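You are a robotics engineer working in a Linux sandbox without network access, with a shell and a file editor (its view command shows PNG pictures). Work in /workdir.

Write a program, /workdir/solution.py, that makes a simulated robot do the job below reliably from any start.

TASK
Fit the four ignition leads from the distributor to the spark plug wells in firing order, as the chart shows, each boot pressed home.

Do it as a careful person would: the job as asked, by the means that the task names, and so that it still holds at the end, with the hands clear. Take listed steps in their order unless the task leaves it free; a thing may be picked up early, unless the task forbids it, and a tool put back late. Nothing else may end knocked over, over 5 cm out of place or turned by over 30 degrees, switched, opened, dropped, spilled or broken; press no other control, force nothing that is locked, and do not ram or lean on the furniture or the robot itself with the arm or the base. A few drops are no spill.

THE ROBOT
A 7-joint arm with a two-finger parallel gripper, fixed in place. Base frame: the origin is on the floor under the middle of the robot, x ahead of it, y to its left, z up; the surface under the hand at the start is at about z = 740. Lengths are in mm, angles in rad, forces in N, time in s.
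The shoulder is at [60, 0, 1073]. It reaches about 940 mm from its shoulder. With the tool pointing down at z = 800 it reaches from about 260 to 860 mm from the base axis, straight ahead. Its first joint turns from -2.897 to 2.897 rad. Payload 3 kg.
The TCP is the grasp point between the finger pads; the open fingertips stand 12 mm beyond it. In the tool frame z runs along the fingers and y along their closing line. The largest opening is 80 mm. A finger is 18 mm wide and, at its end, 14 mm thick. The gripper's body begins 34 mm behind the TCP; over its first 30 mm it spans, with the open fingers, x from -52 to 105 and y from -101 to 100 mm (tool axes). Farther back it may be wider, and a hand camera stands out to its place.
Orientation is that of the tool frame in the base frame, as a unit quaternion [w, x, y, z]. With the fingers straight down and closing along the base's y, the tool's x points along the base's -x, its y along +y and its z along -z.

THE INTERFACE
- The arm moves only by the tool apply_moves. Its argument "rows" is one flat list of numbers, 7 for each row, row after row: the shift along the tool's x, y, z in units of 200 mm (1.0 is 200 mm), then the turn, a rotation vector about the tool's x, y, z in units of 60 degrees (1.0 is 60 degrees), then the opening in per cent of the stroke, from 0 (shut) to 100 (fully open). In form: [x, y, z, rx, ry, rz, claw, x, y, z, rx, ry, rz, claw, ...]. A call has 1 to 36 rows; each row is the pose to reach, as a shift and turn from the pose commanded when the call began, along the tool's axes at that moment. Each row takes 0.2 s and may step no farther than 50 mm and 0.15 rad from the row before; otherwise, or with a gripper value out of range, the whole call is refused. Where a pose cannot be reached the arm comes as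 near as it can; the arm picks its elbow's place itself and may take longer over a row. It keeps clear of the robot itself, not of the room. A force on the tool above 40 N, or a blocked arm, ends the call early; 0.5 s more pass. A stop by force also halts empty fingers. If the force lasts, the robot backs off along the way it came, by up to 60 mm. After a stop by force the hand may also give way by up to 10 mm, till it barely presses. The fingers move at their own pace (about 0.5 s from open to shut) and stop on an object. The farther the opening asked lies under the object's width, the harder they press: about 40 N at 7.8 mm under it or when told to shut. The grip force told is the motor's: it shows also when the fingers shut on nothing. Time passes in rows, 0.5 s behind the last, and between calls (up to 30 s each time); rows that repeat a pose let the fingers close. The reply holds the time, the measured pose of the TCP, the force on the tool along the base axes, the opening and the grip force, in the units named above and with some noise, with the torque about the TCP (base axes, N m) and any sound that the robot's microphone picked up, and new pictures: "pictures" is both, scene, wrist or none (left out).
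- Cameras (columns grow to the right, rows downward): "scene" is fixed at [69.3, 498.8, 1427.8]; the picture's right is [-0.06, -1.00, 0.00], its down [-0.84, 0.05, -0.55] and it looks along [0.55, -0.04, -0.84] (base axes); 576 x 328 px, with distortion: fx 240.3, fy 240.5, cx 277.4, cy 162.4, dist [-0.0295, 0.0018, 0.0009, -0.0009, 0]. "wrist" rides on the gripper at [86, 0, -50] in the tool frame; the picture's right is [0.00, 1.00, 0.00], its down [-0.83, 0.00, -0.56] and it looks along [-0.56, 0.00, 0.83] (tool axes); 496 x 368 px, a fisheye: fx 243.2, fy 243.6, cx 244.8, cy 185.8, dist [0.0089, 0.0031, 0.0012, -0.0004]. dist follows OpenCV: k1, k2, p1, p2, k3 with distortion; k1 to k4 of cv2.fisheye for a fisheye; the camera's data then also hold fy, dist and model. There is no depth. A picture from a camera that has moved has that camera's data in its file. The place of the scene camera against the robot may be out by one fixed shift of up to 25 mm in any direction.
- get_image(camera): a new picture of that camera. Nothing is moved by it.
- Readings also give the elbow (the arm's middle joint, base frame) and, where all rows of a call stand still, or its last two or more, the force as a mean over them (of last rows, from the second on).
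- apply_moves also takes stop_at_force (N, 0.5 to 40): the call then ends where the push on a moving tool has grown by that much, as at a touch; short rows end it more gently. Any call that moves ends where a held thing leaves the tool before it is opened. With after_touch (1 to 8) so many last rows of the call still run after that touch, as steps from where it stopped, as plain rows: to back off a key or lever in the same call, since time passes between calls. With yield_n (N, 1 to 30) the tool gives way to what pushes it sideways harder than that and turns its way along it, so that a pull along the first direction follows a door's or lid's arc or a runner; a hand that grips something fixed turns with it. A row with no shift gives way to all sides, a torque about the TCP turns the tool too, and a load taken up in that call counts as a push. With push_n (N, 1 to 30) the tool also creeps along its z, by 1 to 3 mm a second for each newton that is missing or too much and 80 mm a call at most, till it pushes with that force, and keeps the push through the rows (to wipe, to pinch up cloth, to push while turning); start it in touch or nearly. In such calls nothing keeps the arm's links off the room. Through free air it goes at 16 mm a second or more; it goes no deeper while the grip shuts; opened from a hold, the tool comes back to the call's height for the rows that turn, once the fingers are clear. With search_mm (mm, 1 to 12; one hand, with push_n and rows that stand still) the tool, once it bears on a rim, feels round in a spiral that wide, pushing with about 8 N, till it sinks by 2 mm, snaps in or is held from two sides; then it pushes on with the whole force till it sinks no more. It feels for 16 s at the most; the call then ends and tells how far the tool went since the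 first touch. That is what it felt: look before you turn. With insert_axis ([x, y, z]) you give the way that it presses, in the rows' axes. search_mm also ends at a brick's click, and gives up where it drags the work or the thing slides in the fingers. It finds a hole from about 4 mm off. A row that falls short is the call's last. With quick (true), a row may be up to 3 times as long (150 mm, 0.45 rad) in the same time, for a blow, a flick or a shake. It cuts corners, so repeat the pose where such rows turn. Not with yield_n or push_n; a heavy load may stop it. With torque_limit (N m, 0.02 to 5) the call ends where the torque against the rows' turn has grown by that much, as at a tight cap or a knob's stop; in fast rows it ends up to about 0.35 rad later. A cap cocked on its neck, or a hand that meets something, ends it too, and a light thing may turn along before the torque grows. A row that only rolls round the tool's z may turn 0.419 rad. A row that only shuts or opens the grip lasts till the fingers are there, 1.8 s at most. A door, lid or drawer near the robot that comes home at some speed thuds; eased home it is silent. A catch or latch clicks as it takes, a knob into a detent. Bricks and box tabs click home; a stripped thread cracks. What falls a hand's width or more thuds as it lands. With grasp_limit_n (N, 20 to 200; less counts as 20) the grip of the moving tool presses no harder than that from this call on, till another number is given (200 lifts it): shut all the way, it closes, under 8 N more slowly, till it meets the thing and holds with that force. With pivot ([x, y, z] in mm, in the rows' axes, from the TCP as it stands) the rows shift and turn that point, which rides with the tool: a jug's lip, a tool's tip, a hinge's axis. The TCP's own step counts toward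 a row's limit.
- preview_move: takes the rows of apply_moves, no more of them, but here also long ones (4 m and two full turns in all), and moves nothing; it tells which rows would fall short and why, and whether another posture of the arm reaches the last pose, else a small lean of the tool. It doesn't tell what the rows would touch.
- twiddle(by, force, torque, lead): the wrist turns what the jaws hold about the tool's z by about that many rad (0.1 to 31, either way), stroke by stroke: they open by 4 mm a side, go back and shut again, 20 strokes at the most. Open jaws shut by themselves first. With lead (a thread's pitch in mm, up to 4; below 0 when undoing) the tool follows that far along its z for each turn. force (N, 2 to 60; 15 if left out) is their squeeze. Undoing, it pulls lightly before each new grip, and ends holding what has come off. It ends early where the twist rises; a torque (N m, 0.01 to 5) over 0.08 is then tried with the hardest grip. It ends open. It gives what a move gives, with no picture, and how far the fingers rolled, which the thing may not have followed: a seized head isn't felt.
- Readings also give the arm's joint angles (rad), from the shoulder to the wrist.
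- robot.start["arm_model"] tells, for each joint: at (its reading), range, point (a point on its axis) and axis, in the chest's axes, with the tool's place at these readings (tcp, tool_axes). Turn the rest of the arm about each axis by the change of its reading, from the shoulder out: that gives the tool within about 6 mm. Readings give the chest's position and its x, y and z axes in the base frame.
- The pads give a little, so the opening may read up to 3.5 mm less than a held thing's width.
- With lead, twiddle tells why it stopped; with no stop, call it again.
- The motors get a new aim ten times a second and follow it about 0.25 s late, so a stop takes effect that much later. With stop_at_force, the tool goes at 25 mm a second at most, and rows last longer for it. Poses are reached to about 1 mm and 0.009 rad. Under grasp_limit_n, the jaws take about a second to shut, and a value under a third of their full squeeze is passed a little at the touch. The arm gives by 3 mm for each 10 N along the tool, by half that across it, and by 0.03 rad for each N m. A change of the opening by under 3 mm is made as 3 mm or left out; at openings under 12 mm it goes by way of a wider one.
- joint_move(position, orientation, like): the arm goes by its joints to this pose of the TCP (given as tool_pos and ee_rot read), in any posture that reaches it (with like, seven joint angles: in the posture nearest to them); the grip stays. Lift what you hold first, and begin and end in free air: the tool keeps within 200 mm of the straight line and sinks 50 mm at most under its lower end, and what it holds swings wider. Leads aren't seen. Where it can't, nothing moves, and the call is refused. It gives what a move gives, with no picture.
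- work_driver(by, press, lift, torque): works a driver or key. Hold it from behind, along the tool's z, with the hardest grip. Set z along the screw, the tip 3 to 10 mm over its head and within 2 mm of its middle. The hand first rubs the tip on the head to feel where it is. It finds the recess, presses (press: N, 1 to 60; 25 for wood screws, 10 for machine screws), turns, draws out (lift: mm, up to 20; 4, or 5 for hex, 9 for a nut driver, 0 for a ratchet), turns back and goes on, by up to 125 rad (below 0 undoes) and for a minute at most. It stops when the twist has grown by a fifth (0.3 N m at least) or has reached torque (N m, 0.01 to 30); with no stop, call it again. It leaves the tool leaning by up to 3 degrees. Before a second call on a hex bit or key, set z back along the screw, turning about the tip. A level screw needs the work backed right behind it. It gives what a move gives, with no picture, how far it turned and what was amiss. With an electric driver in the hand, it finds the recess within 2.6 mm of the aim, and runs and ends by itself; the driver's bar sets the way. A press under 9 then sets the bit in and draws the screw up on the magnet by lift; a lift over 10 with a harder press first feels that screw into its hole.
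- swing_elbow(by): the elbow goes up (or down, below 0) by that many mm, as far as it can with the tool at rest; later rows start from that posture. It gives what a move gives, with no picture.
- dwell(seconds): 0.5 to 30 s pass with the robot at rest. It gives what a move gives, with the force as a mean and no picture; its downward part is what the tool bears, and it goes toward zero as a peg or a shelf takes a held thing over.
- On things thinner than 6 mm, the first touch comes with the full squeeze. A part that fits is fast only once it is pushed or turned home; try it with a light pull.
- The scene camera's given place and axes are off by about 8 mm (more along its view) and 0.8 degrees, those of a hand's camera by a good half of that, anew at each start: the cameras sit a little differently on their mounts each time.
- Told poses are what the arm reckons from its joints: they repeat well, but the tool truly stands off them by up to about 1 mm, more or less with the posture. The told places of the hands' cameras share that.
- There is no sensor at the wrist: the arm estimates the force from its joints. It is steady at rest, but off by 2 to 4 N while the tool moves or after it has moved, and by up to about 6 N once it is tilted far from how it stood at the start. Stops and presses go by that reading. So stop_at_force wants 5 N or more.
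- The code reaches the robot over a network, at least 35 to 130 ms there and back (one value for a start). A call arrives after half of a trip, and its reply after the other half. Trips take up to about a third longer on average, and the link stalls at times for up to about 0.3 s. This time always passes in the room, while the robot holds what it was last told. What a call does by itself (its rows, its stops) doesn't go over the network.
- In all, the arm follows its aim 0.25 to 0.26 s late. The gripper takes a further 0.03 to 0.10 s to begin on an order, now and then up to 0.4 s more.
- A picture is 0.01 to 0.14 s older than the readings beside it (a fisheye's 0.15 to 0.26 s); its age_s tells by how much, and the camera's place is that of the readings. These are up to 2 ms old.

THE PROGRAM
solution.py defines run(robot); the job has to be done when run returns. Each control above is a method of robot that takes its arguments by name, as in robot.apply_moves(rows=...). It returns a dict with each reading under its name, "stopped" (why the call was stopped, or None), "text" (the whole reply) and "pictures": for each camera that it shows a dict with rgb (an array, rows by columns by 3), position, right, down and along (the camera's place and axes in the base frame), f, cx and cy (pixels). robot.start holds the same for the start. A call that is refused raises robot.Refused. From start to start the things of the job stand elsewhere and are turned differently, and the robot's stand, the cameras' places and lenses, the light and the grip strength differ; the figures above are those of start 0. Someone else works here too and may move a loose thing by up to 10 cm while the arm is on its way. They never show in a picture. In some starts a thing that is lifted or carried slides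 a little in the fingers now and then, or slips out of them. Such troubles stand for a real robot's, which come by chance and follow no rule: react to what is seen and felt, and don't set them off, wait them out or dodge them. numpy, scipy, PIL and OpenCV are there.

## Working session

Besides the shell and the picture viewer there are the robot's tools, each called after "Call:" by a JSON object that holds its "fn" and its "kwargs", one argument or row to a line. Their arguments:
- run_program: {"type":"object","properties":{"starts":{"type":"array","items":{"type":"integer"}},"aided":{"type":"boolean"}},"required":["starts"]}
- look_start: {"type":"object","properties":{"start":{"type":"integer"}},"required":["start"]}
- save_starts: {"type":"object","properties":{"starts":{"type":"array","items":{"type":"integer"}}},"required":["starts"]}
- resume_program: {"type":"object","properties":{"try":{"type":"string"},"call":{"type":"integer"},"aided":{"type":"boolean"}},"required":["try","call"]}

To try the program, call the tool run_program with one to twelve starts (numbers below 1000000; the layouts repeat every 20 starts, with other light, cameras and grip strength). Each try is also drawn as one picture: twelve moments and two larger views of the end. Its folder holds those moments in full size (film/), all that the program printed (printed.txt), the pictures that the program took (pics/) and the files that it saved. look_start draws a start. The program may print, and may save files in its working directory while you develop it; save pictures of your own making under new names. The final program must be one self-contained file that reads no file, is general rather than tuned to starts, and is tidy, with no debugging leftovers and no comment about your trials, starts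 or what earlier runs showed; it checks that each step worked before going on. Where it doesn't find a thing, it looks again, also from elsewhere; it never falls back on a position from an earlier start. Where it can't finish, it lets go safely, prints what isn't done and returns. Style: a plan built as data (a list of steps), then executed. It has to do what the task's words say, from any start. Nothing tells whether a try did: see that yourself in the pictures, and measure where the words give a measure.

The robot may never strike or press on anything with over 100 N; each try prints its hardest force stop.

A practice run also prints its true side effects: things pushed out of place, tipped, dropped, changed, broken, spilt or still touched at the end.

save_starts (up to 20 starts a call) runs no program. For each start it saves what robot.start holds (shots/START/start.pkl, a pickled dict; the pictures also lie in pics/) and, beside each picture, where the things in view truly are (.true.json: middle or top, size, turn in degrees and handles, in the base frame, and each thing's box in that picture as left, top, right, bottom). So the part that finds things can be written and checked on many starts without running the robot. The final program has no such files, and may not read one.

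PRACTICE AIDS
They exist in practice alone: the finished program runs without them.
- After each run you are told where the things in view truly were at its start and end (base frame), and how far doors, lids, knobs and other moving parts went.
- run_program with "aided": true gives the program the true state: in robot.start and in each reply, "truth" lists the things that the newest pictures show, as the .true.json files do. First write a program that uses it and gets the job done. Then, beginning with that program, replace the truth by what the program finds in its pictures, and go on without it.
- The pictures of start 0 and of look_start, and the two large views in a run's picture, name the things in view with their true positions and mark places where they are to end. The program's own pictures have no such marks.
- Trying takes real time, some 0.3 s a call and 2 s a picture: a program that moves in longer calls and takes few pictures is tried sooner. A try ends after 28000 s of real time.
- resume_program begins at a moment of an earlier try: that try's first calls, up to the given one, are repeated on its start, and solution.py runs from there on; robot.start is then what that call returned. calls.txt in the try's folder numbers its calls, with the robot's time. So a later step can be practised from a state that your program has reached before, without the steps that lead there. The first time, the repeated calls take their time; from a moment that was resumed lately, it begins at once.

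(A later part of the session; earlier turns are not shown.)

```bash
cd /workdir && sed -n 232,252p src/g_plan.py; cat src/h1_hand.py src/g_touch.py
```

```text
        cases = lattice(span(-600, 600, 25), span(-250, 200, 25), span(-50, 50, 25) * DEG)
        spots = room.engine.world(cases * [1, 1, 0]) + (held.kind.radius + 1 - COVER_HEIGHT) * UP
        frames = np.column_stack([spots, azimuth_of(spots - shoulder) + cases[:, 2]])
        lead_area = placed(frames, lattice((-45, 0, 45), span(-30, 190, 44), [0]))
        hand_area = placed(frames, lattice((-105, 0, 105), span(-20, 140, 40), [45]))
        others = np.minimum(room.boot_distance()(lead_area), room.cable_distance()(lead_area))
        cost = (np.abs(norm((spots - shoulder)[:, :2]) - 500) / 8 + 8 * np.abs(cases[:, 2]) + norm((spots - start)[:, :2]) / 20
                + shortfall(room.table_margin(lead_area).min(1), 45) + shortfall(others, 25).sum(1) / 8
                + shortfall(room.solid_distance(hand_area).min(1), 20)
                + shortfall(room.engine_distance(lead_area).min(1), 20) / 2)
        for index in np.argsort(cost)[:30]:
            places, axes = poses_round(held, Boot(held.kind, spots[index], -level(frames[index, 3])), 90)
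            upper = (axes @ hand_side(held.axis))[:, 2].argmax()
            end = Option(held, (places[upper], axes[upper]), cost[index])
            beside = end.pose[0] + 70 * UP + sweep * end.pose[1][:, 1], end.pose[1]
            path = self.through(self.in_lane(beside), self.aloft(beside), beside, end.hover)
            moves.append(Move(held, path + [end.pose], end.cost))
        return self.workable(moves)

    def standing_places(self, seat):
        """Places on the cover where a lead's free boot can stand beside this seat, and the cost of each."""


# ---------------------------------------------------------------- handling

PRESSES = ((28, 1.5 * DEG), (30, 3 * DEG), (32, 2 * DEG), (32, 4.5 * DEG), (34, 3 * DEG))  # force and rocking, try by try
TUG_FORCE = 25.0  # the most that the hand pulls on fitted cables
ARM_GIVE = 0.2  # mm for each newton


class Hand:
    """Carries out planned moves, and feels boots into their seats."""

    def __init__(self, arm, room):
        self.arm, self.room, self.planner = arm, room, Planner(arm, room)
        self.held = held_boot(PLUG, np.pi / 2, 0)  # the boot last taken, in the tool frame
        self.random = np.random.default_rng(0)
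        self.repeating = False
        self.engaged = False  # whether the fingers are down at a boot

    def variation(self, count):
        """Random numbers by which a repeated attempt differs from the first."""
        return self.random.normal(size=count) * self.repeating

    def reach(self, pose, joints=None):
        """Go through free air to a pose, in this posture or else in the easiest one."""
        arm = self.arm
        if joints is None:
            joints = arm.kinematics.postures(*stacked([[pose]]))[0][0]
        for skip in (0, 1, 0, 2):
            route = [arm.joints] + self.planner.routes(joints)[skip]
            stops = np.concatenate([arm.kinematics.stops(start, goal) for start, goal in zip(route, route[1:])])
            poses = list(zip(*arm.kinematics.forward(stops)[:2]))[:-1] + [pose]
            with suppress(arm.robot.Refused):
                for stop, posture in zip(poses, stops):
                    arm.swing_to(stop, posture)
                return
            note("   refused", posture)  # DEV
            self.draw_in()
        path = self.planner.through(arm.pose, (at_height(pose[0], max(pose[0][2], arm.pose[0][2])), pose[1]), pose)
        if not self.is_open(path):
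            raise Trouble("the arm found no way")
        arm.travel(path, step=20)

    def draw_in(self):
        """Draw the hand in toward the robot and raise the elbow: from there most ways are open."""
        arm, shoulder = self.arm, self.arm.kinematics.shoulder
        place, axes = self.planner.aloft(arm.pose)
        height = self.room.table + (LANE if arm.holding else HIGH + 40)
        near = at_height(shoulder + 470 * level(azimuth_of(place - shoulder)), height)
        arm.follow(self.planner.through(arm.pose, (at_height(place, max(place[2], arm.pose[0][2])), axes), (near, axes)), step=25)
        with suppress(arm.robot.Refused):
            arm.reading = arm.listen(arm.robot.swing_elbow(by=300))

    def begin(self, moves):
        """Go to the start of the best of these moves that the arm can go through, and give that move."""
        costs = np.array([move.cost for move in moves]) + 4 * self.variation(len(moves))
        for _ in moves[:6]:
            move = moves[costs.argmin()]
            note_plan(self, move)  # DEV
            self.reach(move.poses[0], move.joints)
            if self.arm.can_follow(move.poses):
                return move
            costs += [np.inf if other is move else 10 * (norm(other.joints - move.joints) < 0.6) for other in moves]
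        raise Trouble("the arm has no way to do it")

    def take(self, moves, loose=False):
        """Begin one of these moves and close the fingers on its boot; gives that move."""
        arm = self.arm
        arm.set_jaws(36)
        move = self.begin(moves)
        grasp = move.path[0]
        boot = move.held.out_of(grasp)
        self.held, self.engaged = move.held, True
        if len(move.way_in) > 1:
            arm.travel(move.way_in[:-1], step=20, swivel=0.1)
            arm.follow(move.way_in[-1:], step=5, rest=1, stop_at_force=12)
        if loose and boot.kind is not CABLE:
            match = Sight([arm.photo()], self.room.engine).boot_match(boot.kind, boot.row[None])[0]
            note("   ready", match)  # DEV
            if match < 0.3:
                raise Trouble(f"the {boot.kind.name} is no longer where it was")
        self.room.missed.append(grasp)
        arm.set_jaws(move.opening)
        arm.follow([grasp], step=4, stop_at_force=12)
        arm.photo()  # DEV
        if norm(arm.pose[0] - grasp[0]) > 5:
            raise Trouble("something is in the fingers' way")
        arm.set_jaws(0)
        if not boot.kind.radius - 1 < arm.width < 2 * boot.kind.radius + 1.5:
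            arm.set_jaws(move.opening)
            raise Trouble(f"the fingers did not close on the {boot.kind.name} alone")
        self.held = boot.into(arm.pose)
        self.held.shoulder[1], self.held.axis = 0, unit(self.held.axis * [1, 0, 1])
        return move

    def carry(self, path, **options):
        self.arm.travel(path, step=20, swivel=0.1, rest=2, **options)
        if not self.arm.holding:
            raise Trouble("the lead slipped out of the fingers")

    def dab(self, seat, axes, aside=0):
        """Lower the held boot's tip into a seat's mouth, or so far beside it; False if it meets something."""
        arm = self.arm
        home, axes = aligned(axes, self.held, seat)
        rim = home + seat.kind.tip_length * UP + aside * axes[:, 1]
        rise = max(seat.shoulder[2] + (12 if aside else 3.5) - self.held.out_of(arm.pose).tip[2], 0)
        above = arm.pose[0] + rise * UP
        free = arm.follow([(above, arm.pose[1]), (at_height(rim, max(above[2], rim[2] + 3.5)), axes), (rim - DAB_DEPTH * UP, axes)],
                          step=2, swivel=0.04, stop_at_force=10)
        if not arm.holding:
            raise Trouble("the lead slipped out of the fingers")
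        return free

    def feels_wall(self):
        """Whether the held boot's tip meets something when it is moved aside, as it does in a seat's mouth."""
        place, axes = self.arm.pose
        free = self.arm.follow([(place + 6 * axes[:, 1], axes)], step=0.8, stop_at_force=7)
        note("  wall", not free, (self.arm.pose[0] - place) @ axes, self.arm.force @ axes)  # DEV
        self.arm.follow([(place, axes)], step=2)
        return not free

    def find_mouth(self, seat):
        """Dab where the seat's mouth most likely is, and learn from each touch, till the tip sinks in.

        Now and then a dab beside the mouth tells whether the boot has slid along the fingers.
        """
        arm, hunch, axes = self.arm, Hunch(self.held, seat), self.arm.pose[1]
        arm.photo(); note_truth("held", self.held.out_of(arm.pose))  # DEV
        for count in range(24):
            aside = seat.kind.tip_radius + 3.5 if count % 10 == 2 else 0
            free = self.dab(seat, axes, aside)
            note("  try", (hunch.held.out_of(arm.pose).tip - seat.shoulder) @ np.array([np.cross(axes[:, 1], UP), axes[:, 1], UP]).T)  # DEV
            depth = seat.shoulder[2] - self.held.out_of(arm.pose).tip[2]
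            if not aside and depth > ROUNDING + (0.6 if count > 2 else 3) and self.feels_wall():
                return
            hunch.learn(arm.pose, touched=not free)
            self.held = hunch.best()
        raise Trouble("the boot found no way in")

    def press(self, seat, axes, force, wobble):
        """Press the held boot down, rocking it by this angle so that it doesn't jam; gives the height left."""
        arm = self.arm
        home, axes = aligned(axes, self.held, seat)
        pivot, phases = seat.at(0.3 * seat.kind.tip_length), np.arange(34)[:, None] * 60 * DEG
        rocks = turn(wobble * (np.sin(phases) * axes[:, 1] + np.cos(phases) * np.cross(axes[:, 1], UP) / 2))
        rises = np.linspace(arm.pose[0][2] - home[2] - 2, -10, len(rocks))[:, None]
        places = pivot + np.einsum("nij,nj->ni", rocks, home + np.maximum(rises, 0) * UP - pivot)
        free = clearance(self.room.solid_distance, places, rocks @ axes, hand_balls(0)[1]) > 1.5
        places += np.minimum(rises, 0) * UP - 2 * axes[2, 2] * axes[:, 2] * [1, 1, 0]  # the arm gives most along the tool
        if free.any():
            arm.follow(list(zip(places[free], rocks[free] @ axes)), step=10, stop_at_force=force)
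        note("  press", self.held.out_of(arm.pose).shoulder - seat.shoulder, arm.heard["snap"], arm.force)  # DEV
        return arm.pose[0][2] - home[2]

    def press_home(self, seat, hold):
        """Press an entered boot till it snaps; True if it does. One that jams is let loose to right itself."""
        arm, snaps, axes = self.arm, self.arm.heard["snap"], self.arm.pose[1]
        for count, (force, wobble) in enumerate(PRESSES):
            had_snapped = arm.heard["snap"] > snaps
            left = self.press(seat, axes, force, wobble)
            if arm.force[2] > 8:
                arm.follow([(arm.pose[0] + ARM_GIVE * arm.force, arm.pose[1])])
            if arm.heard["snap"] == snaps and (count or left < -2):
                arm.set_jaws(2 * seat.kind.radius + 5)
                self.held, standing = hold, seat.raised(np.clip(left, 5, seat.kind.tip_length))
                arm.follow([aligned(axes, hold, standing)], step=3, swivel=0.05, stop_at_force=10)
                arm.set_jaws(0)
            if had_snapped or (arm.heard["snap"] > snaps and left < 1.2) or not arm.holding:
                break
        return arm.heard["snap"] > snaps

    def is_open(self, path):
        """Whether the arm can follow this path without the hand's body meeting anything solid."""
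        places, axes = (array[0] for array in stacked([path]))
        return clearance(self.room.solid_distance, places, axes, hand_balls(0)[1]).min() > 2 and self.arm.can_follow(path)

    def ways_up(self, shift):
        """Ways out of the cables for the open hand that begin with this shift, the steepest first."""
        planner, (place, axes) = self.planner, self.arm.pose
        for share, rise in ((1, 130), (1, 50), (1, 0), (0.6, 0), (0, 0)):
            start = place + share * shift
            yield planner.through((start, axes), (start + rise * UP, axes), planner.aloft((start, axes)))
        inward = unit(self.arm.kinematics.shoulder - place)
        for length, way in product((150, 60), unit([UP - axes[:, 2], UP, inward - axes[:, 2], UP + inward])):
            yield [(place + length * way, axes)]

    def let_go(self):
        """Open the fingers and rise clear of the cables. If one holds the hand, go back and try beside."""
        arm = self.arm
        arm.set_jaws(max(arm.opening, 2 * self.held.kind.radius + 8))
        place, axes = arm.pose
        start = place + SHORT_APPROACH * axes @ way_out(self.held)
        asides = np.array([(0, 0, 0), (0, 0, -70), (0, 120, -12), (0, -120, -12), (-90, 0, 0)]) @ axes.T
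        for force, aside in product((10, TUG_FORCE), asides):
            path = next(filter(self.is_open, self.ways_up(start + aside - arm.pose[0])), None)
            if not path or arm.follow(path, step=10, swivel=0.1, stop_at_force=force):
                break
            note("  NB snag", arm.force)  # DEV
            passed = np.argmin([norm(pose[0] - arm.pose[0]) for pose in path])
            arm.follow(path[:passed][:1:-1] + [(start + 25 * UP, axes)], step=10, swivel=0.1, stop_at_force=TUG_FORCE)
        self.engaged = False

    def set_down(self, pose):
        """Lower the held boot to this pose, or till just before it touches."""
        if not self.arm.follow([pose], step=4, stop_at_force=8):
            self.arm.follow([(self.arm.pose[0] + 4 * UP, self.arm.pose[1])])

    def hoist(self):
        """Lift the held lead clear of everything."""
        arm, planner, table, shoulder = self.arm, self.planner, self.room.table, self.arm.kinematics.shoulder
        place, axes = arm.pose
        if place[2] < table + HIGH - 10:
            path = planner.through(arm.pose, (at_height(place, max(place[2], table + 200)), axes), planner.aloft(arm.pose))
            arm.follow(path, step=20, swivel=0.1)
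        if arm.pose[0][2] < table + HIGH - 30:
            self.reach(planner.aloft(arm.pose))
        place, axes = arm.pose
        near = place - shortfall(560, norm((place - shoulder)[:2])) * level(azimuth_of(place - shoulder))
        paths = [planner.through(arm.pose, (at_height(near, table + height), axes)) for height in (LANE, LANE - 90)]
        self.carry(next(filter(arm.can_follow, paths), [arm.pose]))

    def lay_down(self, sweep=0):
        """Lay the held lead on a free part of the table."""
        self.hoist()
        move = self.begin(self.planner.layings(self.held, self.arm.pose[0], sweep))
        self.carry(move.path[:-1])
        self.set_down(move.path[-1])
        self.room.missed.clear()
        self.let_go()

    def put_back(self, move):
        """Take the held boot back along a move to where it was picked up."""
        place, axes = self.arm.pose
        passed = 1 + np.argmin([norm(pose[0] - place) for pose in move.path[1:-1]])
        self.carry([(place + 15 * UP, axes)] + move.path[passed:0:-1])
        self.set_down(move.path[0])


# ---------------------------------------------------------------- feeling for a seat's mouth

PLAY = 0.7  # between a tip and the wall of its hole
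ROUNDING = 3.0  # the radius of a tip's edge
DAB_DEPTH = 9.0
RIM_RADII = {PLUG: np.inf, PIN: 10.5}  # beyond which a tip slides off what lies round the mouth


def bell(x):
    """A bell curve with long tails."""
    return (1 + x * x / 3) ** -2


def sinking(kind, offsets, slopes):
    """How far the middle of a tip sinks under a hole's rim, so far off its middle and leaning so along x."""
    hole, flat = kind.tip_radius + PLAY, kind.tip_radius - ROUNDING
    rim = hole * level(span(0, 345, 15) * DEG)[:, :2] - offsets[:, None]
    beyond = norm(rim) - kind.tip_radius
    edge = ROUNDING - np.sqrt(ROUNDING ** 2 - np.clip(beyond + ROUNDING, 0, ROUNDING) ** 2)
    wall = np.maximum(beyond, 0) / np.maximum(slopes[:, None] * unit(rim)[..., 0], 0.02)
    on_face = np.hypot(offsets[:, 0] + flat * np.sign(slopes), offsets[:, 1]) > hole
    on_rim = (edge + wall - rim[..., 0] * slopes[:, None]).min(1)
    return np.where(on_face, -flat * np.abs(slopes), np.minimum(on_rim, DAB_DEPTH))


class Hunch:
    """The odds of how a boot truly sits in the hand: its tip ahead, aside and along, and its lean."""

    def __init__(self, held, seat):
        self.held, self.seat = held, seat
        self.directions = np.array([-hand_side(held.axis), [0, 1, 0]])
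        self.ticks = span(-18, 18, 0.3), span(-3.6, 3.6, 0.3), span(-21, 21, 3) * DEG, span(-9.8, 18.2, 0.35)
        ahead, aside, leaning, along = np.meshgrid(*self.ticks, indexing="ij", sparse=True)
        lever = GRIP_BACK + held.kind.tip_length
        slide = along + lever * leaning ** 2 / 2
        self.odds = ((bell(leaning / 0.03) + 0.05 * bell(leaning / 0.15)) * bell((ahead + lever * leaning) / 1.5)
                     * bell(aside / 0.6) * (bell(slide / 1.2) + 0.02 * bell(slide / 8)))

    def best(self):
        """The boot in the tool frame as it most likely sits."""
        odds = ndimage.gaussian_filter(self.odds, (1.5, 1.5, 0, 0))
        row, column = np.unravel_index(odds.sum((2, 3)).argmax(), odds.shape[:2])
        leaning = np.average(self.ticks[2], weights=odds[row, column].sum(1))
        along = np.average(self.ticks[3], weights=odds[row, column].sum(0))
        tip = self.held.tip + np.array([self.ticks[0][row], self.ticks[1][column]]) @ self.directions + along * self.held.axis
        axis = unit(self.held.axis - np.tan(leaning) * self.directions[0])
        return Boot(self.held.kind, tip - self.held.kind.tip_length * axis, axis)

    def learn(self, pose, touched):
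        """Take in that, with the hand in this pose, the tip met something or hung in the air outside the mouth."""
        boot, directions = self.held.out_of(pose), self.directions @ pose[1].T
        flat = unit(directions * [1, 1, 0])
        cases = lattice(*self.ticks[:3])
        tips = boot.tip + cases[:, :2] @ directions - self.seat.shoulder
        heights, off_rim = tips[:, 2:] - self.ticks[3], norm(tips[:, :2])[:, None] > RIM_RADII[boot.kind]
        sunk = sinking(boot.kind, tips @ flat.T, np.tan(cases[:, 2] - np.arcsin(boot.axis @ flat[0])))[:, None]
        spread = 0.2 + 0.15 * np.maximum(sunk, 0) + 2 * off_rim
        chances = bell((heights + sunk) / spread) / spread if touched else off_rim | (heights > -1)
        self.odds *= (chances + 0.002).reshape(self.odds.shape)
        self.odds /= self.odds.sum()
```

```bash
cd /workdir && cat src/h2_scout.py src/e_room.py
```

```text
# ---------------------------------------------------------------- looking

# Each sight is a target and the place to see it from, in the engine frame.
TABLE_SIGHTS = (((-380, 30, -60), (-380, -90, 220)), ((-330, 30, -60), (-170, -40, 230)), ((0, -20, 0), (0, -130, 330)),
                ((330, 30, -60), (170, -40, 230)), ((380, 30, -60), (380, -90, 220)))
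ENGINE_SIGHTS = (((20, 40, 70), (190, -110, 250)), ((0, 50, 70), (0, -130, 330)),
                 ((-20, 40, 70), (-190, -110, 250)), ((0, 70, 70), (0, 70, 380)))
MEASURING_SIGHTS = ((-70, -10, 220), (-90, 20, 230), (0, -40, 190), (60, 0, 210), (90, 20, 230), (130, -25, 200))  # heading, tilt, range
HOME_WITHIN = 4.0
FITTING_ORDER = (1, 2, 0, 3)  # of the towers: so the fitted cables leave the most room for the next


class Scout:
    """Takes the wrist camera round and keeps what is known of the room up to date."""

    def __init__(self, hand):
        self.hand, self.arm, self.room, self.planner = hand, hand.arm, hand.room, hand.planner
        self.engine_views = []
        self.pops = 0  # how many had been heard when the seated boots were last looked at

    def look(self, target, eye, axes=None):
        """A view of a target from near this eye point, in a list; none if there is no such place."""
        for pose, joints in self.planner.viewpoints(target, eye + 25 * self.hand.variation(3), axes):
            self.hand.reach(pose, joints)
            if self.arm.opening < 80:
                self.arm.set_jaws(80)
            return [self.arm.photo()]
        return []

    def look_round(self, sights):
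        sights = self.room.engine.world(sights)
        backward = norm(sights[-1, 1] - self.arm.pose[0]) < norm(sights[0, 1] - self.arm.pose[0])
        return [view for sight in sights[::-1 if backward else 1] for view in self.look(*sight)]

    def look_closely(self, target, spread=1.1):
        toward = azimuth_of(self.arm.kinematics.shoulder - target)
        return [view for side in (-spread, spread) for view in self.look(target, target + 130 * level(toward + side) + 150 * UP)]

    def engine_guesses(self):
        """Places where the engine may stand: in both cameras' pictures, then as the hand's camera goes round."""
        arm, kinematics = self.arm, self.arm.kinematics
        yield from sorted((spot_engine(arm.photo(camera)) for camera in ("wrist", "scene")), key=lambda found: -found[1])
        for bearing in span(-90, 90, 45) * DEG + 0.2 * self.hand.variation(1):
            place = at_height(kinematics.shoulder + 420 * level(bearing), TABLE_Z + HIGH + 30)
            arm.travel(self.planner.through(arm.pose, (place, lean(bearing, -0.2))))
            yield spot_engine(arm.photo())

    def find_engine(self):
        for guess, score in self.engine_guesses():
            if score > 0.3:
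                self.room.place(guess)
                for view in self.look_round([((0, 40, 0), (0, -20, 350))]):
                    engine, score = spot_engine(view)
                    note("engine", score)  # DEV
                    if score > 0.65:
                        self.arm.gains = white_balance(view, engine)
                        return self.room.place(engine)
        raise Trouble("the engine is not in sight")

    def measure_engine(self):
        room, views = self.room, []
        target = room.engine.world([0, 40, 10])
        for heading, tilt, distance in MEASURING_SIGHTS:
            axes = lean(room.engine.azimuth + heading * DEG, tilt * DEG)
            views += self.look(target, target - distance * axes @ CAMERA_SIGHT, axes)
        views += self.look_round([((0, 140, 0), (0, -30, 300))])
        self.arm.mount, engine, room.sockets = calibrate(views, room.engine)
        room.place(engine, spot_chart(views, engine))
        self.engine_views = views

    def read_wiring(self):
        room, chart = self.room, self.room.chart
        views = self.engine_views
        views += self.look(chart.world([0, 30, 60]), chart.world([0, -230, 270]), lean(chart.azimuth, 15 * DEG))
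        wells, towers = room.sockets[:4], room.sockets[4:]
        first, firing_order = collared_tower(views, towers), read_chart(views, chart)
        for number, tower in enumerate(FITTING_ORDER):
            room.seats[number, PLUG] = Boot(PLUG, wells[firing_order[(tower - first) % 4] - 1], -UP)
            room.seats[number, PIN] = Boot(PIN, towers[tower], -UP)

    def sight_of_free_boots(self, views, known):
        return Sight([view.without([boot.corners() for boot in known]) for view in views], self.room.engine)

    def places_on_engine(self):
        places = self.room.engine.world(lattice(span(-300, 300, 6), span(-180, 240, 6), span(-62, 82, 6)))
        return places[self.room.engine_distance(places) > 4]

    def survey_table(self):
        """Find the loose leads: on the table or, if one is missing there, on the engine. Gives the views."""
        room = self.room
        fitted = [boot for lead in room.fitted.values() for boot in lead.boots.values()]
        views = self.look_round(TABLE_SIGHTS)
        room.map_table(Sight(views, room.engine))
        places = room.engine.world(lattice(span(-680, 680, 5), span(-330, 330, 5), [-60]))
        places = places[room.engine_distance(places) > 0]
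        room.loose = self.sight_of_free_boots(views, fitted).leads_among(places)
        if len(room.leads) < 4:
            views += self.look_round(ENGINE_SIGHTS)
            room.loose = self.sight_of_free_boots(views, fitted).leads_among(np.concatenate([places, self.places_on_engine()]))
        note("  loose", ["".join(kind.name[0] for kind in lead.boots) + str(lead.side) for lead in room.loose]); note_state(self, "loose")  # DEV
        if not room.loose:
            raise Trouble("no loose lead is in sight")
        return views

    def study(self, lead, target, views):
        """Look closely at a place on a loose lead, and bring the lead's shape up to date."""
        sight = Sight(views + self.look_closely(target), self.room.engine)
        for kind, boot in lead.boots.items():
            boot, score = sight.search(kind, boot.row[None])[0]
            if score < 0.4:
                raise Trouble("the lead is no longer where it was")
            lead.boots[kind] = sight.laid_flat(sight.refine(boot))
            if kind is PLUG: note_truth("study", lead.boots[kind])  # DEV
        sight.traced(lead)

    def watch_leads(self):
        """Look over the engine: see how deep each boot sits in its seat, and find those that are in none."""
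        room = self.room
        views = self.look_round(ENGINE_SIGHTS)
        for number, lead in room.fitted.items():
            views += [view for kind, boot in lead.boots.items() if not room.is_home(number, kind)
                      for view in self.look_closely(boot.tail)]
        sight = Sight(views, room.engine)
        entered = {number: [boot for kind in (PLUG, PIN) for boot in self.in_seat(sight, number, kind)] for number in room.fitted}
        self.pops = self.arm.heard["pop"]
        for number, boots in entered.items():
            lead = room.fitted[number]
            if len(boots) == 1:
                boots = boots + self.free_end(views, sum(entered.values(), []), lead, boots[0])
            if boots:
                lead.boots = {boot.kind: boot for boot in boots}
                sight.traced(lead)
            else:
                room.loose.append(room.fitted.pop(number))
        note_state(self, "watch")  # DEV

    def in_seat(self, sight, number, kind):
        """A boot that was put into its seat, in a list, as it shows now; none if it isn't there.

        One that has snapped is home until a pop is heard. Else it must not stand out, and must have been pressed hard.
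        """
        room, lead, seat = self.room, self.room.fitted[number], self.room.seats[number, kind]
        if room.is_home(number, kind) and self.arm.heard["pop"] == self.pops and sight.presence(seat) > 0.5:
            return [seat]
        if room.is_entered(number, kind):
            firm = room.is_home(number, kind) or lead.presses[kind] > 1
            for rise in (sight.standout(seat, room.boot_distance(but=lead.boots[kind])), 0):
                if sight.presence(seat.raised(rise)) > 1:
                    return [seat if firm and rise < HOME_WITHIN else seat.raised(max(rise, HOME_WITHIN))]
        return []

    def free_end(self, views, seated, lead, anchor):
        """The boot at the other end of the cable from this seated one, in a list; none if it doesn't show clearly."""
        room, kind = self.room, other_kind(anchor.kind)
        known = ball_distance([boot.balls() for other in room.loose for boot in other.boots.values()])
        places = self.places_on_engine()
        places = places[known(places) > 0]
        watched = lead.boots.get(kind, anchor).tail
        for reach, enough in ((130, 0.4), (CABLE_LENGTH, 0.3), (CABLE_LENGTH, LEAST_SUPPORT)):
            sight, whole = self.sight_of_free_boots(views, seated), Sight(views, room.engine)
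            found = [whole.traced(Lead({anchor.kind: anchor, kind: boot}))
                     for boot in sight.boots_among(places[norm(places - anchor.tail) < reach], [kind])]
            best = max(found, key=lambda one: one.support + sight.clearness(one.boots[kind]) / 2, default=None)
            boot = best.boots[kind] if best and best.support > LEAST_SUPPORT else None
            note("  free", [round(one.support, 2) for one in found], *([room.engine.local(boot.tip).round(), sight.is_clear(boot)] if boot else []))  # DEV
            if boot and (sight.is_clear(boot) or best.support > enough) and norm(boot.tail - watched) < 60:
                note_truth("free", boot)  # DEV
                return [boot]
            lead.line = best.line if boot else whole.trace(anchor)
            watched = lead.line[-1]
            views += self.look_closely(watched, self.hand.random.uniform(0.5, 2))
        return []

# ---------------------------------------------------------------- room for the hand

CAMERA_PLACE = np.array([86.0, 0.0, -50.0])
CAMERA_SIGHT = unit([-0.56, 0.0, 0.83])


def balls(radius, *ticks):
    centres = lattice(*ticks)
    return np.column_stack([centres, np.full(len(centres), float(radius))])


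def hand_balls(opening):
    """Balls (x, y, z, radius in the tool frame) that fill the fingers, and those that fill the rest."""
    sides = np.array([-1, 1])
    gap = opening / 2
    fingers = [balls(4, (-5.5, 5.5), np.outer(sides, [gap + 4, gap + 10]).ravel(), (-3, 8.5)),
               balls(6, (-4, 4), sides * (gap + 15), [-12]),
               balls(6, (-4.5, 4.5), sides * (gap + 21), [-25]),
               balls(10, [0], sides * (gap + 14), [-21])]
    body = [balls(12, (-10, 10), span(-92, 92, 23), [-45]),
            balls(27, [0], span(-78, 78, 26), (-62, -90)),
            balls(10, (-30, -44), (-10, 10), (-58, -82)),
            balls(25, [98], [0], [-67]),
            balls(16, [68], [0], [-84]), balls(16, [44], [0], [-96]),
            balls(48, [0], [0], (-135, -170)), balls(72, [0], [0], (-215, -260))]
    return np.concatenate(fingers), np.concatenate(body)


def post_distance(points, top, radius):
    """The distance to an upright cylinder that ends at this top."""
    side, above = norm(points[..., :2] - top[:2]) - radius, points[..., 2] - top[2]
    return np.hypot(np.maximum(side, 0), np.maximum(above, 0)) + np.minimum(np.maximum(side, above), 0)


class Room:
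    """What the hand must not strike: table, engine and chart, and what it should not brush: the leads."""

    def __init__(self):
        self.engine = self.sockets = self.chart = self.chart_half_width = self.off_table = None
        self.seats = {}  # (a lead's number, kind) -> the boot as it sits when home
        self.fitted = {}  # number -> the lead, once one of its boots is in its seat
        self.loose = []
        self.missed = []  # the poses of the latest grasps that came to nothing

    def place(self, engine, chart=None):
        """Note where the engine stands; until the chart is found, all the room behind the engine counts as taken."""
        self.engine = engine
        self.chart = chart or Frame(engine.world([0, 165, -COVER_HEIGHT]), engine.azimuth)
        self.chart_half_width = 212.0 if chart else 330.0

    @property
    def leads(self):
        return [*self.fitted.values(), *self.loose]

    def is_home(self, number, kind):
        return number in self.fitted and self.fitted[number].boots.get(kind) is self.seats[number, kind]

    def is_entered(self, number, kind):
        boot, mouth = self.fitted[number].boots.get(kind), self.seats[number, kind].shoulder
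        return boot is not None and norm((boot.tip - mouth)[:2]) < 3 and boot.tip[2] < mouth[2] - 1.5

    def burial(self, lead):
        """How much a loose lead lies under others; below 0 for one that lies on the engine."""
        under = sum(lead.lies_under(other) for other in self.loose if other is not lead)
        return 60 * under - max(lead.line[:, 2].max() - self.table - 15, 0)

    @property
    def table(self):
        return self.engine.origin[2] - COVER_HEIGHT

    def map_table(self, sight):
        """Note the places round the engine where the green table top does not show."""
        ticks = span(-720, 720, 16), span(-400, 400, 16)
        places = self.engine.world(lattice(*ticks, [-COVER_HEIGHT]))
        top = (sight.vote("green", places, 0.05) > 0.4) | (self.engine_distance(places) < 40)
        top = ndimage.binary_closing(top.reshape(len(ticks[0]), -1), iterations=3)
        self.off_table = places[~ndimage.binary_fill_holes(top).ravel()]

    def table_margin(self, points):
        return cKDTree(self.off_table[:, :2]).query(points[..., :2])[0]

    def engine_distance(self, points):
        local = self.engine.local(points)
        return np.min([box_distance(local, (-159, -46, -80), (159, 46, 0)),
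                       box_distance(local, (-164, -54, -80), (164, 51, -22)),
                       box_distance(local, (-186, -73, -80), (186, 172, -58)),
                       box_distance(local, (-52, 98, -80), (0, 138, -12)),
                       post_distance(local, np.array([0, 118, 10]), 42),
                       post_distance(np.abs(local - [0, 118, -80]), np.array([20, 20, 107]), 11)], 0)

    def chart_distance(self, points):
        u, v, z = np.moveaxis(self.chart.local(points), -1, 0)
        face = z * np.sin(CHART_LEAN) - v * np.cos(CHART_LEAN)
        return np.max([face, np.abs(u) - self.chart_half_width, z - 270, v - 210], 0) - 6

    def solid_distance(self, points):
        return np.min([points[..., 2] - self.table, self.engine_distance(points), self.chart_distance(points)], 0)

    def boot_distance(self, but=None):
        """Tells the distance to the boots and to the roots of their cables, which yield only a few mm."""
        boots = [boot for lead in self.leads for boot in lead.boots.values() if boot is not but]
        roots = [np.column_stack([boot.at(span(-60, -40, 5)), np.full(5, -4)]) for boot in boots]
        return ball_distance([boot.balls() for boot in boots] + roots)

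    def cable_distance(self, but=None):
        return ball_distance([lead.cable_balls() for lead in self.leads if lead is not but])

    def any_distance(self):
        parts = self.solid_distance, self.boot_distance(), self.cable_distance()
        return lambda points: np.min([distance(points) for distance in parts], 0)


def ball_distance(groups):
    """A function that gives the distance from points to the nearest of these balls, up to about 120 mm."""
    spheres = np.concatenate(groups + [np.zeros((1, 4))])
    tree, radii = cKDTree(spheres[:, :3]), np.append(spheres[:, 3], 0)

    def distance(points):
        gaps, nearest = tree.query(points, distance_upper_bound=120)
        return np.minimum(gaps, 120) - radii[nearest]

    return distance


def carried(places, axes, points):
    """Tool-frame points at each of many poses."""
    return places[:, None] + points[:, :3] @ axes.transpose(0, 2, 1)


def clearance(distance, places, axes, parts):
    """The least gap between these balls and what the distance function describes, at each pose."""
    return (distance(carried(places, axes, parts)) - parts[:, 3]).min(1)
```

```bash
cd /workdir && cat src/d_leads.py
```

```text
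# ---------------------------------------------------------------- finding the leads

BOOT_BACK = 34.0  # from a boot's shoulder back to where the cable leaves it
CABLE_RADIUS = 3.5
CABLE_LENGTH = 344.0
TRACE_STEP = 8.0
LEAST_SUPPORT = 0.12


@dataclass(frozen=True)
class Kind:
    name: str
    radius: float
    tip_radius: float
    tip_length: float
    tip_colour: str


PLUG = Kind("plug boot", 9.5, 6.0, 28.0, "rubber")
PIN = Kind("distributor boot", 8.0, 3.25, 15.0, "brass")
CABLE = Kind("cable", CABLE_RADIUS, CABLE_RADIUS, 8.0, "cable")  # a piece of cable is taken like a thin boot


def other_kind(kind):
    return PIN if kind is PLUG else PLUG


@dataclass(eq=False)
class Boot:
    """A boot by the middle of its shoulder and the direction of its tip."""
    kind: Kind
    shoulder: np.ndarray
    axis: np.ndarray

    def at(self, along):
        return self.shoulder + np.multiply.outer(along, self.axis)

    @property
    def tip(self):
        return self.at(self.kind.tip_length)

    @property
    def tail(self):
        return self.at(-BOOT_BACK)

    @property
    def row(self):
        return np.concatenate([self.at(-12), self.axis])

    def balls(self):
        body, tip = span(-27, -3, 6), span(4, self.kind.tip_length - 4, 6)
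        radii = np.repeat([self.kind.radius, self.kind.tip_radius], [len(body), len(tip)])
        return np.column_stack([self.at(np.concatenate([body, tip])), radii])

    def corners(self):
        """Points round the body, for masking it."""
        ring = level(span(0, 330, 30) * DEG)[:, :2] @ across(self.axis)
        rings = (0, self.kind.radius), (8 - BOOT_BACK, self.kind.radius), (2 - BOOT_BACK, CABLE_RADIUS)
        return np.concatenate([self.at(along) + radius * ring for along, radius in rings])

    def raised(self, height):
        return Boot(self.kind, self.shoulder + height * UP, self.axis)

    def into(self, pose):
        return Boot(self.kind, (self.shoulder - pose[0]) @ pose[1], self.axis @ pose[1])

    def out_of(self, pose):
        return Boot(self.kind, pose[0] + pose[1] @ self.shoulder, pose[1] @ self.axis)


@dataclass(eq=False)
class Lead:
    """A lead's boots by their kind, as far as they were seen, and its cable's centre line from the first of them."""
    boots: dict
    line: np.ndarray = None
    votes: np.ndarray = None  # how clearly the cable shows on each step of that line
    grasps: Counter = field(default_factory=Counter)  # how often each part was taken on the engine to move it
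    presses: Counter = field(default_factory=Counter)  # and how often to press it once more

    @property
    def support(self):
        """How well the line follows a cable from boot to boot, without gaps or kinks."""
        kinks = np.sum(np.diff(self.line, 2, axis=0) ** 2) / TRACE_STEP ** 2
        gap = sum(norm(end - boot.tail) for end, boot in zip(self.line[[0, -1]], self.boots.values()))
        return (self.votes.mean() + self.votes.min()) / 2 - kinks / 15 - gap / 100

    @property
    def side(self):
        """1 if the cable runs off to the left of the plug boot, seen from its tip and from above, else -1."""
        plug = self.boots.get(PLUG) or self.boots[PIN]
        return 1 if np.cross(plug.axis, plug.shoulder - self.line[-4:].mean(0))[2] > 0 else -1

    @property
    def is_relaxed(self):
        """Whether the lead lies in the shape in which it will hang, with its boots side by side."""
        if len(self.boots) < 2:
            return False
        plug, pin = self.boots[PLUG], self.boots[PIN]
        outward, gap = self.side * unit(np.cross(plug.axis, UP)), pin.tail - plug.tail
        return gap @ outward > 20 and -33 < gap @ plug.axis < 18 and -15 * DEG < np.arctan2(pin.axis @ outward, pin.axis @ plug.axis) < 36 * DEG

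    @property
    def huddling(self):
        """How surely (0 to 1) the boots will hang close together, as they do where the loop is bent toward the plug boot."""
        return ramp(self.side * self.bulk()[1], 0.15, 0) if self.is_relaxed else 0

    def bulk(self, up=UP):
        """Where the cable lies from the plug boot: along its axis, across it, and toward a hand that comes from up."""
        axis = self.boots[PLUG].axis
        sideways = unit(np.cross(axis, up))
        return np.array([axis, sideways, np.cross(sideways, axis)]) @ unit(self.line.mean(0) - self.line[0])

    def cable_pieces(self, steps, way):
        """The pieces of cable that show clearly so many steps from the line's start (way 1) or end (-1); they point there."""
        line, votes = self.line[::way], self.votes[::way]
        return [Boot(CABLE, line[step], unit(line[step] - line[step + 4])) for step in steps if votes[step:step + 4].mean() > 0.55]

    def lies_under(self, other):
        """Whether the other lead crosses over this one."""
        mine, others = (np.concatenate([lead.cable_balls()] + [boot.balls() for boot in lead.boots.values()]) for lead in (self, other))
        apart = others[:, None] - mine
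        crossing = norm(apart[..., :2]) < 6
        return crossing.any() and apart[crossing, 2].mean() > 0

    def cable_balls(self):
        points = np.concatenate([self.line, (self.line[1:] + self.line[:-1]) / 2])
        return np.column_stack([points, np.full(len(points), CABLE_RADIUS)])


def boot_of(kind, row):
    return Boot(kind, row[:3] + 12 * unit(row[3:]), unit(row[3:]))


def standing_at(kind, spot):
    """A boot that stands upright on its tip."""
    return Boot(kind, spot + kind.tip_length * UP, -UP)


def arch(first, second):
    """The likely line of the cable between two boots that stand upright."""
    angles, chord = span(0, 180, 4)[:, None] * DEG, second.tail - first.tail
    height = np.sqrt(max(CABLE_LENGTH ** 2 - 1.2 * norm(chord) ** 2, 0)) / 2.15
    return first.tail + chord * (1 - np.cos(angles)) / 2 + height * np.sin(angles) * UP


def box_distance(points, low, high):
    excess = np.maximum(np.array(low) - points, points - np.array(high))
    return norm(np.maximum(excess, 0)) + np.minimum(excess.max(-1), 0)


def solid_gap(local):
    """The distance from points in the engine frame to the valve cover or the table."""
    return np.minimum(box_distance(local, (-158, -45, -80), (158, 45, 0)), local[..., 2] + COVER_HEIGHT)


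def directions(count):
    """Unit vectors spread evenly over the sphere."""
    height = 1 - (2 * np.arange(count) + 1) / count
    return np.sqrt(1 - height ** 2)[:, None] * level(2.39996 * np.arange(count)) + height[:, None] * UP


class Sight:
    """Several views of the room as it stands, and what they show together."""

    def __init__(self, views, engine):
        self.views, self.engine = views, engine

    def trust(self, view, points):
        """How much a view tells about these points: nothing if they are hidden, less from afar."""
        eye = self.engine.local(view.position)
        ray = self.engine.local(points) - eye + 1e-6
        weight = view.sample(view.seen, points) * np.maximum(ramp(norm(ray), 540, 320), 0.08)
        for box in (((-158, -45, -80), (158, 45, -2)), ((-33, 85, -80), (33, 151, 9))):
            near, far = np.sort((np.array(box).reshape(2, *[1] * (ray.ndim - 1), 3) - eye) / ray, 0)
            weight = weight * (np.maximum(near.max(-1), 0) > np.minimum(far.min(-1), 1))
        return weight

    def vote(self, colour, points, doubt=0.3, along=None):
        """The share of the views that show this colour class at each point, or on a line along a direction."""
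        weights = [self.trust(view, points) for view in self.views]
        if along is not None:
            weights = [weight * ramp(norm(np.cross(along, unit(points - view.position))), 0.1, 0.6)
                       for view, weight in zip(self.views, weights)]
        votes = sum(w * view.sample(getattr(view, colour), points) for view, w in zip(self.views, weights))
        return votes / (sum(weights) + doubt)

    def boot_match(self, kind, rows):
        """How well (up to 1) a boot shows in each of these poses, given as its middle and axis."""
        axis = unit(rows[:, 3:])
        shoulder = rows[:, :3] + 12 * axis
        radius, length = kind.radius, kind.tip_length
        terms = (("rubber", lattice((-25, -14, -3), (-0.7 * radius, 0.7 * radius)), 0.3),
                 (kind.tip_colour, lattice(length * np.array([0.35, 0.6, 0.82]), [0]), 0.2),
                 ("cable", lattice((-37, -43), [0]), 0.25),
                 ("rubber", lattice((-20, -7), (-radius - 3.5, radius + 3.5)), -0.11),
                 ("rubber", np.concatenate([lattice([length / 2], (-kind.tip_radius - 5, kind.tip_radius + 5)),
                                            lattice([length + 5], (-2, 2))]), -0.14))
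        totals, weights = np.zeros((len(terms), len(rows))), np.full((len(terms), len(rows)), 0.2)
        for view in self.views:
            toward = unit(view.position - shoulder)
            side, facing = np.cross(toward, axis), np.sum(toward * axis, 1)[:, None]
            trust = self.trust(view, rows[:, :3])[:, None]
            for index, (colour, pattern, share) in enumerate(terms):
                evidence = 2 * getattr(view, colour) - view.seen + view.cable * (share > 0 and colour != "cable")
                along = pattern[:, 0]
                points = shoulder[:, None] + pattern[:, :1] * axis[:, None] + pattern[:, 1:] * unit(side)[:, None]
                beyond = np.maximum(along, -26 - along)
                peeping = ramp(beyond * norm(side)[:, None] - radius * np.abs(facing), -1, 2)
                weight = trust * np.where((beyond > 0) & (along * facing < 0), peeping, 1)
                totals[index] += (weight * view.sample(evidence, points)).mean(1)
                weights[index] += weight.mean(1)
        sunk = -solid_gap(self.engine.local(shoulder + length * axis))
        return [share for _, _, share in terms] @ (totals / weights) + 0.05 * ramp(sunk, -4, -1.5) - 0.35 * ramp(sunk, 1, 9)

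    def search(self, kind, seeds, keep=8):
        """The boots that the best of these seed poses lead to, each with its score, the best first."""
        random = np.random.default_rng(0)
        rows = seeds[np.argsort(-self.boot_match(kind, seeds))[:keep]]
        for size in np.geomspace(4, 0.7, 7):
            moves = random.normal(size=(60, 6)) * np.repeat([size, size / 22], 3) * (np.arange(60) > 0)[:, None]
            tried = rows[:, None] + moves
            values = self.boot_match(kind, tried.reshape(-1, 6)).reshape(len(rows), -1)
            rows, scores = tried[np.arange(len(rows)), values.argmax(1)], values.max(1)
        return [(boot_of(kind, rows[index]), scores[index]) for index in np.argsort(-scores)]

    def seeds_among(self, places, axes):
        """The poses, at these places and with these axes, that show rubber with a cable behind it."""
        places = places[self.vote("rubber", places) > 0.55]
        seeds = np.hstack([np.repeat(places, len(axes), 0), np.tile(axes, (len(places), 1))])
        return seeds[self.vote("cable", seeds[:, :3] - 28 * seeds[:, 3:]) > 0.4]

    def boots_among(self, places, kinds=(PLUG, PIN)):
        """All boots whose middle lies at one of these places."""
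        seeds, found = self.seeds_among(places, np.concatenate([directions(160), level(span(0, 350, 10) * DEG)])), []
        for kind in kinds if len(seeds) else ():
            scores = self.boot_match(kind, seeds)
            while scores.max() > 0.25:
                near = norm(seeds[:, :3] - seeds[scores.argmax(), :3]) < 17
                found.append(self.search(kind, seeds[near], keep=6)[0])
                scores[near] = 0
        boots = []
        for boot, score in sorted(found, key=lambda pair: -pair[1]):
            if score > 0.55 and all(norm(boot.balls()[:, None, :3] - other.balls()[:, :3]).min() > 7 for other in boots):
                boots.append(boot)
                note("    found", boot.kind.name, self.engine.local(boot.shoulder), boot.axis @ self.engine.axes, score)  # DEV
        return [self.laid_flat(self.refine(boot)) for boot in boots]

    def leads_among(self, places):
        """All leads that have a boot at one of these places; boots are paired by the cable that shows between them."""
        boots, leads = self.boots_among(places), []
        pairs = [self.traced(Lead({PLUG: plug, PIN: pin})) for plug, pin in permutations(boots, 2)
                 if plug.kind is PLUG and pin.kind is PIN and norm(plug.tail - pin.tail) < CABLE_LENGTH - 40]
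        note("    pairs", [(round(norm(lead.line[0] - lead.line[-1])), round(lead.support, 2)) for lead in pairs])  # DEV
        merits = {lead: lead.support + 0.12 * lead.is_relaxed for lead in pairs if any(map(self.is_clear, lead.boots.values()))}
        for lead in sorted(merits, key=merits.get, reverse=True):
            if merits[lead] > LEAST_SUPPORT and all(boot in boots for boot in lead.boots.values()):
                boots = [boot for boot in boots if boot not in lead.boots.values()]
                leads.append(lead)
        return leads + [self.traced(Lead({boot.kind: boot})) for boot in boots if self.is_clear(boot)]

    def clearness(self, boot):
        return self.search(boot.kind, boot.row[None])[0][1]

    def is_clear(self, boot):
        return self.clearness(boot) > 0.66

    def laid_flat(self, boot):
        """A boot that all but lies on the table is taken to lie on it."""
        middle, height = boot.at(-12), self.engine.origin[2] - COVER_HEIGHT + boot.kind.radius
        if abs(boot.axis[2]) > 0.11 or middle[2] > height + 4.5:
            return boot
        return boot_of(boot.kind, np.array([*middle[:2], height, *boot.axis[:2], 0]))

    def refine(self, boot, stiffness=0.25):
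        """Fit a boot's outline to the edges in the views; stiffness holds it to its pose so far."""

        def moved(x):
            return boot_of(boot.kind, boot.row + x / [1, 1, 1, 25, 25, 25])

        def misfit(x):
            errors = [weight * np.sum((view.project(outline(moved(x), view)[0]) - pixels) * normals, 1)
                      for view, pixels, normals, weight in edges]
            return np.concatenate(errors + [stiffness * x])

        x = np.zeros(6)
        for reach in (2.6, 1.8, 1.3):
            edges = []
            for view in self.views:
                points, outward, usable = outline(moved(x), view)
                pixels, normals, strength = nearest_edges(view, points, outward, reach)
                edges.append((view, pixels, normals, usable * strength * (self.trust(view, points) > 0.3)))
            x = least_squares(misfit, x, loss="soft_l1", f_scale=0.4).x
        return moved(x)

    def standout(self, seat, other_boots):
        """How far a boot stands out of its seat, told by where its cable begins."""
        rises, total = span(-3, seat.kind.tip_length - 2, 0.25), 0
        for view in self.views:
            toward = unit(view.position - seat.tail)
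            points = seat.at(-BOOT_BACK - rises[:, None] - span(-4, 4, 0.5)) + CABLE_RADIUS * unit(toward * [1, 1, 0])
            open_sight = other_boots(points[:, ::8, None] + span(15, 90, 5)[:, None] * toward).min((1, 2)) > 0
            weight = open_sight * self.trust(view, points).min(1) * ramp(norm(toward[:2]), 0.25, 0.6)
            total = total + weight * ramp(view.sample(view.cable, points) @ np.sign(span(-4, 4, 0.5)) / 8, 0.3, 1)
        note("    standout", seat.kind.name, rises[total.argmax()], total.max())  # DEV
        return max(rises[total.argmax()], 0) if total.max() > 0.3 else 0

    def presence(self, boot):
        """How well (up to 2) rubber, with a cable coming out of it, shows where this boot should be."""
        body, cable = boot.at(span(-30, -14, 4)), boot.at(span(-46, -38, 4))
        terms = (("rubber", body, 1), ("cable", body, 0.5), ("cable", cable, 1))
        return sum(share * self.vote(colour, points, 0.01).mean() for colour, points, share in terms)

    def traced(self, lead):
        """Give a lead its line: the cable is followed from each known boot, and the better line is kept."""
        first, *others = lead.boots.values()
        lines = [self.trace(first, *others)] + [self.trace(other, first)[::-1] for other in others]
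        best = max((Lead(lead.boots, line, self.vote("ridge", np.linspace(line[:-1], line[1:], 3, endpoint=False, axis=1)))
                    for line in lines), key=lambda found: found.support)
        lead.line, lead.votes = best.line, best.votes
        return lead

    def trace(self, boot, other=None):
        """Follow the cable from a boot, toward its other boot if that is known; gives its centre line."""
        bends = np.concatenate([[[0, 0]]] + [size * level(span(0, 315, 45) * DEG + size)[:, :2] for size in (0.17, 0.4)])
        lines, headings, scores = boot.tail[None, None], -boot.axis[None], np.zeros(1)
        for remaining in span(CABLE_LENGTH - TRACE_STEP, 0, -TRACE_STEP):
            first, second = across(headings)
            tried = unit(headings[:, None] + bends[:, :1] * first[:, None] + bends[:, 1:] * second[:, None])
            points = lines[:, -1:] + TRACE_STEP * tried
            gains = self.vote("ridge", points, 0.8, tried) - 0.5 * norm(bends) ** 2
            gains -= ramp(self.engine.local(points)[..., 2] + COVER_HEIGHT, 3, -2)
            if other is not None:
                lead_in = min(remaining, 12)
                gains -= np.maximum(norm(points - other.at(-BOOT_BACK - lead_in)) - remaining + lead_in - 8, 0) / 10
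            totals = (scores[:, None] + gains).ravel()
            order = np.argsort(-totals)
            order = order[np.sort(np.unique(points.reshape(-1, 3)[order] // 2.5, axis=0, return_index=True)[1])][:120]
            lines = np.concatenate([lines[order // len(bends)], points.reshape(-1, 1, 3)[order]], 1)
            headings, scores = tried.reshape(-1, 3)[order], totals[order]
        return lines[0]


def outline(boot, view):
    """Points on a boot's outline in a view, the outward direction at each, and which of them can show."""
    kind, axis = boot.kind, boot.axis
    toward = unit(view.position - boot.shoulder)
    side = unit(np.cross(axis, toward))
    front = np.cross(side, axis)
    facing, broadside = toward @ axis, toward @ front
    along = np.concatenate([np.linspace(-23, -3, 7), np.linspace(3, kind.tip_length - 4, 7), [-37]])
    radii = np.repeat([kind.radius, kind.tip_radius, CABLE_RADIUS], [7, 7, 1])[:, None]
    beyond = np.where(along > 0, along, -26 - along)
    behind_body = (along * facing < 0) & (radii[:, 0] < kind.radius)
    usable = ~behind_body | (beyond * broadside > kind.radius * abs(facing))
    end_on = unit(boot.tip - view.position) @ axis
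    onward = axis * np.sqrt(1 - end_on ** 2) + front * end_on
    ends = [boot.at(kind.tip_length - 3) + (kind.tip_radius - 3) * np.sign(end_on) * front + 3 * onward,
            boot.tail + CABLE_RADIUS * front,
            boot.shoulder + (kind.tip_radius if facing > 0 else kind.radius) * front]
    end_use = [2.0 * (facing > -0.8), 2.0 * (-0.9 < facing < 0.6), 2.0 * (kind is PIN and abs(facing) < 0.8)]
    return (np.concatenate([boot.at(along) + radii * side, boot.at(along) - radii * side, ends]),
            np.array([side] * len(along) + [-side] * len(along) + [onward, onward, onward]),
            np.concatenate([usable, usable, end_use]))


def nearest_edges(view, points, outward, reach):
    """The strongest edge within reach (mm) of each point, the normal in the picture, and its strength."""
    pixels = view.project(points)
    per_mm = view.project(points + outward) - pixels
    normals = unit(per_mm)
    width = np.maximum(reach * norm(per_mm), 1.5)[:, None] * span(-1, 1, 0.05)
    line = pixels[:, None] + width[..., None] * normals[:, None]
    contrast = norm(pick(view.opponent, line + 0.8 * normals[:, None]) - pick(view.opponent, line - 0.8 * normals[:, None]))
    best = contrast.argmax(1)
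    inside = (best > 0) & (best < width.shape[1] - 1)
    return line[np.arange(len(line)), best], normals, inside * ramp(contrast.max(1), 5, 22)
```

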